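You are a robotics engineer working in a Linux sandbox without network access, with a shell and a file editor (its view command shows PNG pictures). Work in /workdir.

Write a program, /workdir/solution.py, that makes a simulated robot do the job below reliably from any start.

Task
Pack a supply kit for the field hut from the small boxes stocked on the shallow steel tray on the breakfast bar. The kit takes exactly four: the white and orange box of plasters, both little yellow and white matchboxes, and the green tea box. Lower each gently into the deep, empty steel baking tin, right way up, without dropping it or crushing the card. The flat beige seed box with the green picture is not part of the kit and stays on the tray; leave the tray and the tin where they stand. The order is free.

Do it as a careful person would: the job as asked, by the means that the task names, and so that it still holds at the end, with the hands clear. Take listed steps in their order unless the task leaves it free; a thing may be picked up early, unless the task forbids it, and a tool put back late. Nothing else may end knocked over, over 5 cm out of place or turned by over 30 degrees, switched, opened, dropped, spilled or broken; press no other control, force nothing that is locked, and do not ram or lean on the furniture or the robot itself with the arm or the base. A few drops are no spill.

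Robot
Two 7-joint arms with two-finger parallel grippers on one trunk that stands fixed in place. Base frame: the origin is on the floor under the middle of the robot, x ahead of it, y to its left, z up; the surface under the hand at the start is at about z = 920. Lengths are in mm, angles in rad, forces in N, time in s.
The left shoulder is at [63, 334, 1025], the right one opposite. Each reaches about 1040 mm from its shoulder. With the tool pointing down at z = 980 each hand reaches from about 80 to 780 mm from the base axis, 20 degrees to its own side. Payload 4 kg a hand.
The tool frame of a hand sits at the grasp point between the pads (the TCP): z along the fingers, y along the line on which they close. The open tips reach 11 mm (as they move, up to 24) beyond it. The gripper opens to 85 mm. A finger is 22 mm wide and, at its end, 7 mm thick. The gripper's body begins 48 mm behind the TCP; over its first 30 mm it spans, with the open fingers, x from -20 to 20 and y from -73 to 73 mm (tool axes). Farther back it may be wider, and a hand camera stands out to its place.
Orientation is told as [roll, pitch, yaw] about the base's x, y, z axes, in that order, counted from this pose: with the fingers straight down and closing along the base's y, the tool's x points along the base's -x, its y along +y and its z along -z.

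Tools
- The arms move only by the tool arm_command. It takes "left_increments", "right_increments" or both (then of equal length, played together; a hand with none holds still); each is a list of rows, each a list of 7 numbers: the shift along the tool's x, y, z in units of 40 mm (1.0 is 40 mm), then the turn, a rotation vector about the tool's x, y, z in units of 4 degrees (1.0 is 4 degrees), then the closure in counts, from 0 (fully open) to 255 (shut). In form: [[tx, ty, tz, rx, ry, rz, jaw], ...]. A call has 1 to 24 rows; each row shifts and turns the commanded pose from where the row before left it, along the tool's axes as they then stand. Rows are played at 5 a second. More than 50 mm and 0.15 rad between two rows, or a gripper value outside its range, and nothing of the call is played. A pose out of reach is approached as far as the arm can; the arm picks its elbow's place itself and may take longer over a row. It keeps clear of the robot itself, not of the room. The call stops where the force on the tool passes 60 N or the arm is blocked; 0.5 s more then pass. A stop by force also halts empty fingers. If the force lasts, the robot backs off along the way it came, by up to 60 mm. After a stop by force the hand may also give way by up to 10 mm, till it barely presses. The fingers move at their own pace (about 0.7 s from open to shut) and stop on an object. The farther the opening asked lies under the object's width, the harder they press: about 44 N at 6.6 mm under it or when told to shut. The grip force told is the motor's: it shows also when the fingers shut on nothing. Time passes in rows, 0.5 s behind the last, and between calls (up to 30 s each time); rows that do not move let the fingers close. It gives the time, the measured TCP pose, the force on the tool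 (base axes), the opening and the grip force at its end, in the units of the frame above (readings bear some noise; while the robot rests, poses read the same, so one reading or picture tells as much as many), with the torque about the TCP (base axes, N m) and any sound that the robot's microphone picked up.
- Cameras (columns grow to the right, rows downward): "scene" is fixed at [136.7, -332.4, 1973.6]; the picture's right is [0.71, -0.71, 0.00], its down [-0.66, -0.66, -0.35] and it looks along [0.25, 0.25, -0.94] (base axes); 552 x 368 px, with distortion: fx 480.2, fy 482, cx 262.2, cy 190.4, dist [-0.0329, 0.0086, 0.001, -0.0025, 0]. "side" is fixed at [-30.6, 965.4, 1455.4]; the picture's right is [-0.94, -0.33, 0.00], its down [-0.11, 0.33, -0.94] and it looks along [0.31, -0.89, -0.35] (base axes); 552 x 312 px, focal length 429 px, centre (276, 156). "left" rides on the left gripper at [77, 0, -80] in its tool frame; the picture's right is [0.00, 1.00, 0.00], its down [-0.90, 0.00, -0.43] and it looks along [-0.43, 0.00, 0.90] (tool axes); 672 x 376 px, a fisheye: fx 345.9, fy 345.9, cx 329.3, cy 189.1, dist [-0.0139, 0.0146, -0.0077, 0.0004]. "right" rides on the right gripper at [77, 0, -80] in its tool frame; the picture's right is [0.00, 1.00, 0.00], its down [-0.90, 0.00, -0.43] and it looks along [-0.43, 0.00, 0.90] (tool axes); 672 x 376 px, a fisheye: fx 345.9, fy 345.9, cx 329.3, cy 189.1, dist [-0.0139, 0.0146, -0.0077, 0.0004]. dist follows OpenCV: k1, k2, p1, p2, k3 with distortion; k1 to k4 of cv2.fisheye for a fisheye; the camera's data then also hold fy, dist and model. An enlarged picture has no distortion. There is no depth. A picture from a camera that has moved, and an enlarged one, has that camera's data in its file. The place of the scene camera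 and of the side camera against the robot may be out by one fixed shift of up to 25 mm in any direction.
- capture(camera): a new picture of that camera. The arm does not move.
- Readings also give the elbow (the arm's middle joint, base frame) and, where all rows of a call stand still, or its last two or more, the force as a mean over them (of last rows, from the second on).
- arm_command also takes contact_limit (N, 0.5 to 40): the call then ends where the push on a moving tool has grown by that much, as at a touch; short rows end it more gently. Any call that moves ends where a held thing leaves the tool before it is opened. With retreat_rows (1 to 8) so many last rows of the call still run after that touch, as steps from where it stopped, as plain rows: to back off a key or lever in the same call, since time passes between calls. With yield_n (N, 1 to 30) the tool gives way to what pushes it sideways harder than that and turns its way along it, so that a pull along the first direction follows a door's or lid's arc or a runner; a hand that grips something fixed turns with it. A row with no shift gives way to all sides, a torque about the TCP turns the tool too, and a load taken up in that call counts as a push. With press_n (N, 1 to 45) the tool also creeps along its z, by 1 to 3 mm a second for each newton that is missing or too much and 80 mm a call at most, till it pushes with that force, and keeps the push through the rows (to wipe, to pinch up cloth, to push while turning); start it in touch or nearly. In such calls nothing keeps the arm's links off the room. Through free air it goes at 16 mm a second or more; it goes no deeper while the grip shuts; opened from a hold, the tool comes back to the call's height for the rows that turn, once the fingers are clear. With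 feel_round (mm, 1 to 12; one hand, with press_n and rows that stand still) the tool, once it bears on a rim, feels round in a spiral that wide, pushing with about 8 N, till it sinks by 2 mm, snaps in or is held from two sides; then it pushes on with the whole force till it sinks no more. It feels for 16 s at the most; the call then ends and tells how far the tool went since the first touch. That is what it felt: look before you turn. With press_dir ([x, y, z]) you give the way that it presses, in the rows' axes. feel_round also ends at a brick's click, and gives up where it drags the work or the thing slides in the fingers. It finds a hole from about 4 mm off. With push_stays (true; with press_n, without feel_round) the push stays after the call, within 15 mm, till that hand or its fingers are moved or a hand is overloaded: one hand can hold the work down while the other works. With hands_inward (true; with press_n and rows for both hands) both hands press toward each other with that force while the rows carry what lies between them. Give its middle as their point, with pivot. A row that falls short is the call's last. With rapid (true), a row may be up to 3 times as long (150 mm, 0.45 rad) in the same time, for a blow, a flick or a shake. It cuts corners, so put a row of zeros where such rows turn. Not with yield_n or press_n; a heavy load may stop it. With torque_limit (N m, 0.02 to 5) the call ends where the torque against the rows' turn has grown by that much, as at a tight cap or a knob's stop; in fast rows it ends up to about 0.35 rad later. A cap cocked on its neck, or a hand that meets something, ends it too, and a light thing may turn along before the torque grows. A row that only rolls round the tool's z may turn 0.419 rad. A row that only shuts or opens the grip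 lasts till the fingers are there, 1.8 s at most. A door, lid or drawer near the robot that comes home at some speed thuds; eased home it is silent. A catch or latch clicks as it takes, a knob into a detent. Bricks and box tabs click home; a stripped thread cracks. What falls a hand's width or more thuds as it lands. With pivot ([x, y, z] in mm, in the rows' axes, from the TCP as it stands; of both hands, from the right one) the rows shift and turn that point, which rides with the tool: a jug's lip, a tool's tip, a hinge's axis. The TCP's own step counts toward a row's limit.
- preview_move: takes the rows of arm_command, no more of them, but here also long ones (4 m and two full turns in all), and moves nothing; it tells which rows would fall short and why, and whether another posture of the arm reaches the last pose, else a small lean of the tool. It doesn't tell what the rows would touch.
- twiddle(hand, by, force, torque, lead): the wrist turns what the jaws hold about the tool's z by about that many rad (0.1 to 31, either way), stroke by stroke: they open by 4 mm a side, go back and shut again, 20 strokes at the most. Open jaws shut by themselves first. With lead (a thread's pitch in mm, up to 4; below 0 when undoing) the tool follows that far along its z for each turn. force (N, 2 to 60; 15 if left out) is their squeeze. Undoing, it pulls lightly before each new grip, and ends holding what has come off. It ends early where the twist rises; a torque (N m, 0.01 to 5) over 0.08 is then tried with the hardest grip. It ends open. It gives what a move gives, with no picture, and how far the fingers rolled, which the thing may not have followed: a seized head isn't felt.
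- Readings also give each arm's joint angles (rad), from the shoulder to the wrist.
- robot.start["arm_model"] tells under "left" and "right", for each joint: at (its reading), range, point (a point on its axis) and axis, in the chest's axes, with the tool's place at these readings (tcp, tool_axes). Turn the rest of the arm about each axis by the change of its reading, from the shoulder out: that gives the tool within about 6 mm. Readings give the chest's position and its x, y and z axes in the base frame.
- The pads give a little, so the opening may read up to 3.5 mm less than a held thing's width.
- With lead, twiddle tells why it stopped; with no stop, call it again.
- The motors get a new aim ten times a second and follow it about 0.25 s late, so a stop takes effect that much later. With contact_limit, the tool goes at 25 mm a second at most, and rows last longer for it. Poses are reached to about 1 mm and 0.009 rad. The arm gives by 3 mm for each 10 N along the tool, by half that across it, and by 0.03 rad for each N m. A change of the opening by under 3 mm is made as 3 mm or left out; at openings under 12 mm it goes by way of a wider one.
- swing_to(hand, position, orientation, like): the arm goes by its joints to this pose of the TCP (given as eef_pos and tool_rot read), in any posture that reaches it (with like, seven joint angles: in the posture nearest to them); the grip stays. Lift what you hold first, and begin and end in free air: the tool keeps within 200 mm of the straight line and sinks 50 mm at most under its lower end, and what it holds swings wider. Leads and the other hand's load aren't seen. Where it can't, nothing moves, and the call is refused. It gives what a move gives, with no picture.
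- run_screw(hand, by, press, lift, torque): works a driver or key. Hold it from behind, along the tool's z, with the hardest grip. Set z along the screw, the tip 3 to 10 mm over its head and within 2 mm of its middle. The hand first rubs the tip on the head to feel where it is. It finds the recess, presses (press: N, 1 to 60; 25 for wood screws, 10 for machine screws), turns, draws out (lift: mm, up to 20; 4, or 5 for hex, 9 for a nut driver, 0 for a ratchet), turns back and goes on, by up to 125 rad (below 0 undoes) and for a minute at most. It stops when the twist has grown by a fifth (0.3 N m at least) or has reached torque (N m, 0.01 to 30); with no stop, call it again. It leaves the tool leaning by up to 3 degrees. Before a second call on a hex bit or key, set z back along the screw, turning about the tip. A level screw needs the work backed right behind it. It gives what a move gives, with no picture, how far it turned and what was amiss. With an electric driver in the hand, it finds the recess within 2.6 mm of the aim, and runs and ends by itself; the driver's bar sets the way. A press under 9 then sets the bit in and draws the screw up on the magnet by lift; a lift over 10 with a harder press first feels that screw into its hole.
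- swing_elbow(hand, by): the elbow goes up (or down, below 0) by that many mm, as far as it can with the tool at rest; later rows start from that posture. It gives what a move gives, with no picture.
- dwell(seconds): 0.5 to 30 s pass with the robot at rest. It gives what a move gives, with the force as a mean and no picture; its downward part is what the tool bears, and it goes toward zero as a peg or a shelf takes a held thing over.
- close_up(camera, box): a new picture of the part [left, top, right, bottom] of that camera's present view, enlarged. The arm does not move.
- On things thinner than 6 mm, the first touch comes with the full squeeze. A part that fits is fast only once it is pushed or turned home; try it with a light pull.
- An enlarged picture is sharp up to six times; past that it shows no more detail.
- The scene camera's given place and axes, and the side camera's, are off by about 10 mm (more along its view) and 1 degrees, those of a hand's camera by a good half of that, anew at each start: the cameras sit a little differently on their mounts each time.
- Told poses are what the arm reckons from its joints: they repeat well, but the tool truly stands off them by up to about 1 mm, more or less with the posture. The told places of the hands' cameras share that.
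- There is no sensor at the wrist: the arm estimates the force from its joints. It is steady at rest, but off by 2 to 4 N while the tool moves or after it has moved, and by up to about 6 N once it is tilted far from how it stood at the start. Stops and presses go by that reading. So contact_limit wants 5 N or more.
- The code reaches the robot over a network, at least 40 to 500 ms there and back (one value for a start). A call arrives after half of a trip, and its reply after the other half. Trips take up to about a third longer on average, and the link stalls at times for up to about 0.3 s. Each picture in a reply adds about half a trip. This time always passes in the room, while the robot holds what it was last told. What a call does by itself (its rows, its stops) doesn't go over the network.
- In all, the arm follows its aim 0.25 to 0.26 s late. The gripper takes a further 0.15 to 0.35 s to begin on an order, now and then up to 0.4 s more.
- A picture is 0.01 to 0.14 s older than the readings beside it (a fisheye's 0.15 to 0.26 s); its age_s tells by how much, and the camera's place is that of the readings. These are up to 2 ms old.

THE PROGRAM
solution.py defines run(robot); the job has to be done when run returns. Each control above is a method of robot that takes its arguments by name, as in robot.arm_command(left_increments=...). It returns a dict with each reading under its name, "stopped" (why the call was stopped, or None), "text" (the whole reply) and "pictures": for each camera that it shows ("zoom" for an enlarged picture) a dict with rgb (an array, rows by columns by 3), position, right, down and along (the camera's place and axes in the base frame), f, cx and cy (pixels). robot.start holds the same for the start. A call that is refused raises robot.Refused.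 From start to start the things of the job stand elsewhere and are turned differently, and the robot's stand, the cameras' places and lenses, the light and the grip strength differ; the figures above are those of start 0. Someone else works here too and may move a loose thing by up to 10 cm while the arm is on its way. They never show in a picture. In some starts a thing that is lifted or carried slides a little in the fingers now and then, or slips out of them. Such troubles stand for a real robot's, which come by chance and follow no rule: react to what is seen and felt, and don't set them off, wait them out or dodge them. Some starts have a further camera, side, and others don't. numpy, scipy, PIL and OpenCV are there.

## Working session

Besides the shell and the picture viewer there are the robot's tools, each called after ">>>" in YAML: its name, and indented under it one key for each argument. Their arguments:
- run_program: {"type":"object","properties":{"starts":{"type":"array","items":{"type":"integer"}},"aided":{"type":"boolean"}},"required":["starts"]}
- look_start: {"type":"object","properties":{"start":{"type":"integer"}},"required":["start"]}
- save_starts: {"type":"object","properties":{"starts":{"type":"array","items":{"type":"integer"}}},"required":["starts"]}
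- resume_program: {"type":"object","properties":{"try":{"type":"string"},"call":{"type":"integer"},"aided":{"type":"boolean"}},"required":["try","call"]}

Start 0 reads:
clock: 0.0
left_eef_pos: [368.1, 78.3, 1201.9]
left_tool_rot: [0.0, 0.0, 0.0]
left_contact_force: [0.0, 0.0, 0.0]
left_torque: [0.0, 0.0, 0.0]
left_gripper_width: 85.2
left_grasp_force: 0.0
left_joint angles: [0.667, 0.223, -0.023, 1.103, 0.005, 1.817, 2.454]
left_elbow: [137.3, 277.3, 1434.9]
right_eef_pos: [407.0, -213.7, 1161.0]
right_tool_rot: [0.002, 0.0, 0.0]
right_contact_force: [0.0, 0.0, 0.0]
right_torque: [0.0, 0.0, 0.0]
right_gripper_width: 85.2
right_grasp_force: 0.0
right_joint angles: [-0.445, 0.237, -1.011, 1.332, 0.201, 1.679, 2.611]
right_elbow: [140.9, -377.9, 1435.0]
chest position: [-0.3, 0.0, 1025.0]
chest axes: [[1.0, 0.0, 0.0], [0.0, 1.0, 0.0], [0.0, 0.0, 1.0]]
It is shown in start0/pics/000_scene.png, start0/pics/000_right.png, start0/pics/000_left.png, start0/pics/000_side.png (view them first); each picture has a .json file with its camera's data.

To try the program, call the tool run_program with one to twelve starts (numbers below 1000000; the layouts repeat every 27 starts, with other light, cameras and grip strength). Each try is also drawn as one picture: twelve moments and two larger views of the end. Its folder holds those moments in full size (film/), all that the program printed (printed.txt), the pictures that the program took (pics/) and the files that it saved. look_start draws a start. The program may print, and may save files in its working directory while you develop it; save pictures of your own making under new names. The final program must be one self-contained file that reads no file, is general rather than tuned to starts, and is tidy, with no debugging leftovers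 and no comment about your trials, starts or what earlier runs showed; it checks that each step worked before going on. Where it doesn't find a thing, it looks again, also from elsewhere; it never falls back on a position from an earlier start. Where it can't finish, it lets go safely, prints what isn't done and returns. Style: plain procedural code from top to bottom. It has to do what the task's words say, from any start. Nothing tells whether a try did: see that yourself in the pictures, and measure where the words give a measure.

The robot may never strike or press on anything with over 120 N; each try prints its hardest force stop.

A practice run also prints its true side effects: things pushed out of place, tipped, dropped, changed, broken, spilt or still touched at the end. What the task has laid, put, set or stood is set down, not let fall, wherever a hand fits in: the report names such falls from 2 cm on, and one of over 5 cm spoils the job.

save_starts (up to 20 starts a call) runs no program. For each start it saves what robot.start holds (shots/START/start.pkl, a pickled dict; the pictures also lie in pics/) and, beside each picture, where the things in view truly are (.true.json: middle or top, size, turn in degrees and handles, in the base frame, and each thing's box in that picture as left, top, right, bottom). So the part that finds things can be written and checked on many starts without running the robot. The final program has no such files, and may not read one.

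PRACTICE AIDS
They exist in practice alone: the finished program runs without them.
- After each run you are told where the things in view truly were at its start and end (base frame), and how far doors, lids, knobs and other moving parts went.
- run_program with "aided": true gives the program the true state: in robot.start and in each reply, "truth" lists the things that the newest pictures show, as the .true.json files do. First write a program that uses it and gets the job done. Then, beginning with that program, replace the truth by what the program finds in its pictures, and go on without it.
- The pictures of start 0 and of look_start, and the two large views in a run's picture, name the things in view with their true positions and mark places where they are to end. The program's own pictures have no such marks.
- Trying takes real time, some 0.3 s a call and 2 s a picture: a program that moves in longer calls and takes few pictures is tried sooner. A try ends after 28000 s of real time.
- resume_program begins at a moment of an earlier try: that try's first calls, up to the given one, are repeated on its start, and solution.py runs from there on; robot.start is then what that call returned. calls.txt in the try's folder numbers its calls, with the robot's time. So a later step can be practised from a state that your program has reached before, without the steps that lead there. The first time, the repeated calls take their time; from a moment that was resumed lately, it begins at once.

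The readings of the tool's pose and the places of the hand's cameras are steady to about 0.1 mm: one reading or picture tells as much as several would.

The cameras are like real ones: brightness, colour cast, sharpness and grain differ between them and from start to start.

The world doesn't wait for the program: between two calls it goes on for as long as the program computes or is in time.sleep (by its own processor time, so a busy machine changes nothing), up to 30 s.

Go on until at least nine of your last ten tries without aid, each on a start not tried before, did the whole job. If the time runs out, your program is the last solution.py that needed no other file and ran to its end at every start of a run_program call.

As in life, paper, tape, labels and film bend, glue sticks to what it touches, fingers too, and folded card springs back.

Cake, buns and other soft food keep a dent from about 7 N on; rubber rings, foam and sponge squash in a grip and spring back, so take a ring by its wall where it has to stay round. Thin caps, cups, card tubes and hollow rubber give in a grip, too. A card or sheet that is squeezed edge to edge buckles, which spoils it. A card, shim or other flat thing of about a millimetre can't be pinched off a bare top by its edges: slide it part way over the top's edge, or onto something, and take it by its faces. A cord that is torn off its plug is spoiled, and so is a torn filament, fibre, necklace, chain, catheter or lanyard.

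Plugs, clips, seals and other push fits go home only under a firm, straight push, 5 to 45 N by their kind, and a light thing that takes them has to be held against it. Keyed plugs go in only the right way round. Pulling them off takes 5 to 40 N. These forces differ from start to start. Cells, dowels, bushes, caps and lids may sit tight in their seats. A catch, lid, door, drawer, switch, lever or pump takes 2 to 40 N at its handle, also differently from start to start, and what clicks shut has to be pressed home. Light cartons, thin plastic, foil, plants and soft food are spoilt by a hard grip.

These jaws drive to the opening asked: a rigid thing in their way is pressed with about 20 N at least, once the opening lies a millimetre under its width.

```bash
cd /workdir; ls -laR . | head -50; cat start0/pics/*.json; nproc; python3 -c "import cv2, scipy, numpy; print(cv2.__version__, scipy.__version__, numpy.__version__)"; python3 --version
```

```text
.:
total 16
drwxr-xr-x  4 agent agent 4096 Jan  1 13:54 .
drwxr-xr-x 22 root  root  4096 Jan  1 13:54 ..
drwxr-xr-x  2 agent agent 4096 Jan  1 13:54 pics
drwxr-xr-x  3 agent agent 4096 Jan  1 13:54 start0

./pics:
total 8
drwxr-xr-x 2 agent agent 4096 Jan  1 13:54 .
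drwxr-xr-x 4 agent agent 4096 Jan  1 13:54 ..

./start0:
total 12
drwxr-xr-x 3 agent agent 4096 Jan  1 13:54 .
drwxr-xr-x 4 agent agent 4096 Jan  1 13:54 ..
drwxr-xr-x 2 agent agent 4096 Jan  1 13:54 pics

./start0/pics:
total 1244
drwxr-xr-x 2 agent agent   4096 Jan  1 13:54 .
drwxr-xr-x 3 agent agent   4096 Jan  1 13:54 ..
-rw-r--r-- 1 agent agent    269 Jan  1  1970 000_left.json
-rw-r--r-- 1 agent agent 319965 Jan  1  1970 000_left.png
-rw-r--r-- 1 agent agent    269 Jan  1  1970 000_right.json
-rw-r--r-- 1 agent agent 320807 Jan  1  1970 000_right.png
-rw-r--r-- 1 agent agent    273 Jan  1  1970 000_scene.json
-rw-r--r-- 1 agent agent 310157 Jan  1  1970 000_scene.png
-rw-r--r-- 1 agent agent    197 Jan  1  1970 000_side.json
-rw-r--r-- 1 agent agent 290008 Jan  1  1970 000_side.png
{"position": [292.3, 78.4, 1280.9], "right": [-0.0006, 1.0, 0.0006], "down": [0.9031, 0.0003, 0.4295], "along": [0.4295, 0.0007, -0.9031], "f": 345.9, "cx": 329.3, "cy": 189.1, "fy": 345.9, "dist": [-0.0139, 0.0146, -0.0077, 0.0004], "model": "fisheye", "age_s": 0.154}{"position": [330.2, -214.0, 1241.5], "right": [-0.0, 1.0, 0.0016], "down": [0.9026, -0.0007, 0.4304], "along": [0.4304, 0.0015, -0.9026], "f": 345.9, "cx": 329.3, "cy": 189.1, "fy": 345.9, "dist": [-0.0139, 0.0146, -0.0077, 0.0004], "model": "fisheye", "age_s": 0.201}{"position": [136.7, -332.4, 1973.6], "right": [0.7055, -0.7087, 0.0], "down": [-0.6632, -0.6602, -0.3527], "along": [0.25, 0.2488, -0.9357], "f": 480.2, "cx": 262.2, "cy": 190.4, "fy": 482.0, "dist": [-0.0329, 0.0086, 0.001, -0.0025, 0], "model": "radial", "age_s": 0.032}{"position": [-30.6, 965.4, 1455.4], "right": [-0.9437, -0.3309, 0.0], "down": [-0.1145, 0.3264, -0.9383], "along": [0.3105, -0.8854, -0.3459], "f": 428.6, "cx": 276.0, "cy": 156.0, "age_s":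 0.022}2
4.12.0 1.16.1 2.3.5
Python 3.13.15
```

View /workdir/start0/pics/000_scene.png

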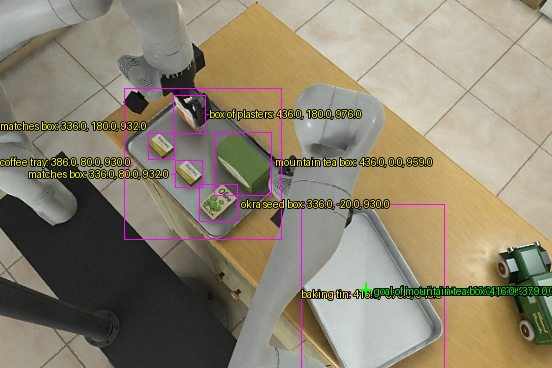

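View /workdir/start0/pics/000_right.png

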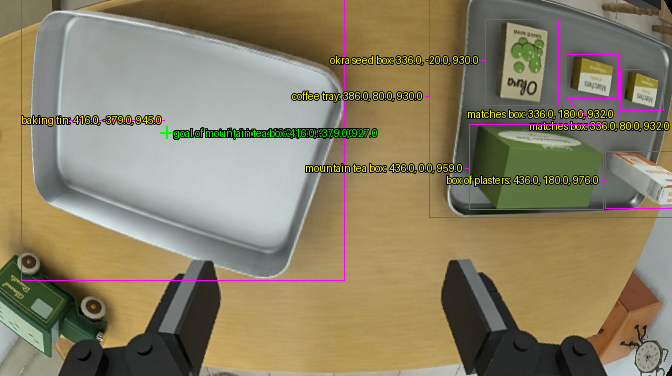

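View /workdir/start0/pics/000_left.png

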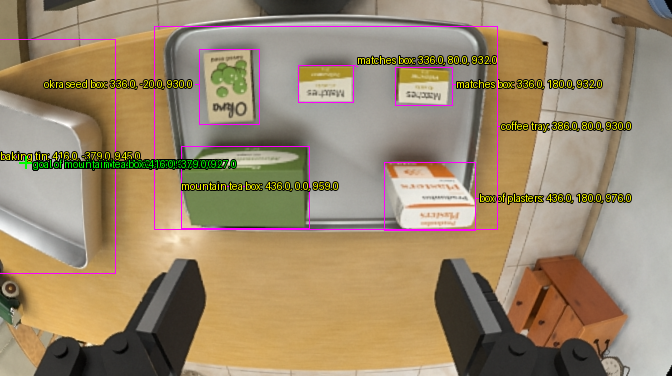

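View /workdir/start0/pics/000_side.png

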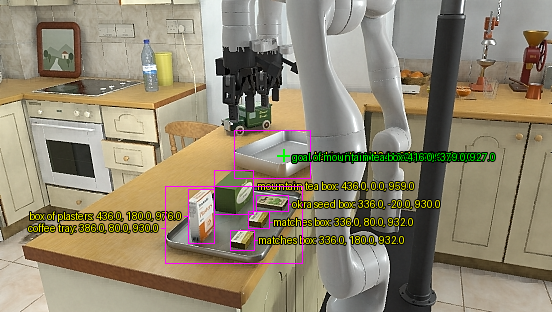

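>>> save_starts:
  starts: [0,1,2,3,4,5,6,7,8,9,10,11,12,13,14,15,16,17,18,19]

```text
shots/0: start.pkl, pics/000_scene.true.json, pics/000_right.true.json, pics/000_left.true.json, pics/000_side.true.json
shots/1: start.pkl, pics/000_scene.true.json, pics/000_right.true.json, pics/000_left.true.json, pics/000_side.true.json
shots/2: start.pkl, pics/000_scene.true.json, pics/000_right.true.json, pics/000_left.true.json, pics/000_side.true.json
shots/3: start.pkl, pics/000_scene.true.json, pics/000_right.true.json, pics/000_left.true.json, pics/000_side.true.json
shots/4: start.pkl, pics/000_scene.true.json, pics/000_right.true.json, pics/000_left.true.json, pics/000_side.true.json
shots/5: start.pkl, pics/000_scene.true.json, pics/000_right.true.json, pics/000_left.true.json, pics/000_side.true.json
shots/6: start.pkl, pics/000_scene.true.json, pics/000_right.true.json, pics/000_left.true.json, pics/000_side.true.json
shots/7: start.pkl, pics/000_scene.true.json, pics/000_right.true.json, pics/000_left.true.json, pics/000_side.true.json
shots/8: start.pkl, pics/000_scene.true.json, pics/000_right.true.json, pics/000_left.true.json, pics/000_side.true.json
shots/9: start.pkl, pics/000_scene.true.json, pics/000_right.true.json, pics/000_left.true.json, pics/000_side.true.json
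shots/10: start.pkl, pics/000_scene.true.json, pics/000_right.true.json, pics/000_left.true.json, pics/000_side.true.json
shots/11: start.pkl, pics/000_scene.true.json, pics/000_right.true.json, pics/000_left.true.json, pics/000_side.true.json
shots/12: start.pkl, pics/000_scene.true.json, pics/000_right.true.json, pics/000_left.true.json, pics/000_side.true.json
shots/13: start.pkl, pics/000_scene.true.json, pics/000_right.true.json, pics/000_left.true.json, pics/000_side.true.json
shots/14: start.pkl, pics/000_scene.true.json, pics/000_right.true.json, pics/000_left.true.json, pics/000_side.true.json
shots/15: start.pkl, pics/000_scene.true.json, pics/000_right.true.json, pics/000_left.true.json, pics/000_side.true.json
shots/16: start.pkl, pics/000_scene.true.json, pics/000_right.true.json, pics/000_left.true.json, pics/000_side.true.json
shots/17: start.pkl, pics/000_scene.true.json, pics/000_right.true.json, pics/000_left.true.json, pics/000_side.true.json
shots/18: start.pkl, pics/000_scene.true.json, pics/000_right.true.json, pics/000_left.true.json, pics/000_side.true.json
shots/19: start.pkl, pics/000_scene.true.json, pics/000_right.true.json, pics/000_left.true.json, pics/000_side.true.json
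```

```bash
cd /workdir; ls -R shots | head -40; cat shots/0/pics/*left*.true.json
```

```text
shots:
0
1
10
11
12
13
14
15
16
17
18
19
2
3
4
5
6
7
8
9

shots/0:
pics
start.pkl

shots/0/pics:
000_left.json
000_left.png
000_left.true.json
000_right.json
000_right.png
000_right.true.json
000_scene.json
000_scene.png
000_scene.true.json
000_side.json
000_side.png
000_side.true.json

{"time_s": 0.0, "things": [{"name": "box of plasters", "centre": [436.0, 180.0, 976.0], "size": [72.0, 26.0, 105.0], "yaw": -90.0, "tilt": 0, "foot_top_z": [924.0, 1029.0], "box": [384, 162, 475, 230]}, {"name": "baking tin", "centre": [416.0, -379.0, 945.0], "size": [320.0, 220.0, 50.0], "yaw": -108.0, "tilt": 0, "foot_top_z": [920.0, 970.0], "box": [-55, 39, 115, 273]}, {"name": "matches box", "centre": [336.0, 180.0, 932.0], "size": [53.0, 36.0, 16.0], "yaw": -90.0, "tilt": 0, "foot_top_z": [924.0, 940.0], "box": [395, 67, 452, 105]}, {"name": "matches box", "centre": [336.0, 80.0, 932.0], "size": [53.0, 36.0, 16.0], "yaw": -90.0, "tilt": 0, "foot_top_z": [924.0, 940.0], "box": [298, 65, 353, 102]}, {"name": "mountain tea box", "centre": [436.0, 0.0, 959.0], "size": [120.0, 60.0, 70.0], "yaw": -90.0, "tilt": 0, "foot_top_z": [924.0, 994.0], "box": [181, 146, 309, 228]}, {"name": "coffee tray", "centre": [386.0, 80.0, 930.0], "size": [340.0, 240.0, 20.0], "yaw": -90.0, "tilt": 0, "foot_top_z": [920.0, 940.0], "box": [154, 26, 497, 229]}, {"name": "okra seed box", "centre": [336.0, -20.0, 930.0], "size": [50.0, 75.0, 12.0], "yaw": -90.0, "tilt": 0, "foot_top_z": [924.0, 936.0], "box": [199, 49, 259, 124]}]}
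```

>>> save_starts:
  starts: [20,21,22,23,24,25,26,27,28,29,30,31,32,33,34,35,36,37,38,39]

```text
shots/20: start.pkl, pics/000_scene.true.json, pics/000_right.true.json, pics/000_left.true.json, pics/000_side.true.json
shots/21: start.pkl, pics/000_scene.true.json, pics/000_right.true.json, pics/000_left.true.json, pics/000_side.true.json
shots/22: start.pkl, pics/000_scene.true.json, pics/000_right.true.json, pics/000_left.true.json, pics/000_side.true.json
shots/23: start.pkl, pics/000_scene.true.json, pics/000_right.true.json, pics/000_left.true.json, pics/000_side.true.json
shots/24: start.pkl, pics/000_scene.true.json, pics/000_right.true.json, pics/000_left.true.json, pics/000_side.true.json
shots/25: start.pkl, pics/000_scene.true.json, pics/000_right.true.json, pics/000_left.true.json, pics/000_side.true.json
shots/26: start.pkl, pics/000_scene.true.json, pics/000_right.true.json, pics/000_left.true.json, pics/000_side.true.json
shots/27: start.pkl, pics/000_scene.true.json, pics/000_right.true.json, pics/000_left.true.json, pics/000_side.true.json
shots/28: start.pkl, pics/000_scene.true.json, pics/000_right.true.json, pics/000_left.true.json, pics/000_side.true.json
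shots/29: start.pkl, pics/000_scene.true.json, pics/000_right.true.json, pics/000_left.true.json, pics/000_side.true.json
shots/30: start.pkl, pics/000_scene.true.json, pics/000_right.true.json, pics/000_left.true.json, pics/000_side.true.json
shots/31: start.pkl, pics/000_scene.true.json, pics/000_right.true.json, pics/000_left.true.json, pics/000_side.true.json
shots/32: start.pkl, pics/000_scene.true.json, pics/000_right.true.json, pics/000_left.true.json, pics/000_side.true.json
shots/33: start.pkl, pics/000_scene.true.json, pics/000_right.true.json, pics/000_left.true.json, pics/000_side.true.json
shots/34: start.pkl, pics/000_scene.true.json, pics/000_right.true.json, pics/000_left.true.json, pics/000_side.true.json
shots/35: start.pkl, pics/000_scene.true.json, pics/000_right.true.json, pics/000_left.true.json, pics/000_side.true.json
shots/36: start.pkl, pics/000_scene.true.json, pics/000_right.true.json, pics/000_left.true.json, pics/000_side.true.json
shots/37: start.pkl, pics/000_scene.true.json, pics/000_right.true.json, pics/000_left.true.json, pics/000_side.true.json
shots/38: start.pkl, pics/000_scene.true.json, pics/000_right.true.json, pics/000_left.true.json, pics/000_side.true.json
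shots/39: start.pkl, pics/000_scene.true.json, pics/000_right.true.json, pics/000_left.true.json, pics/000_side.true.json
```

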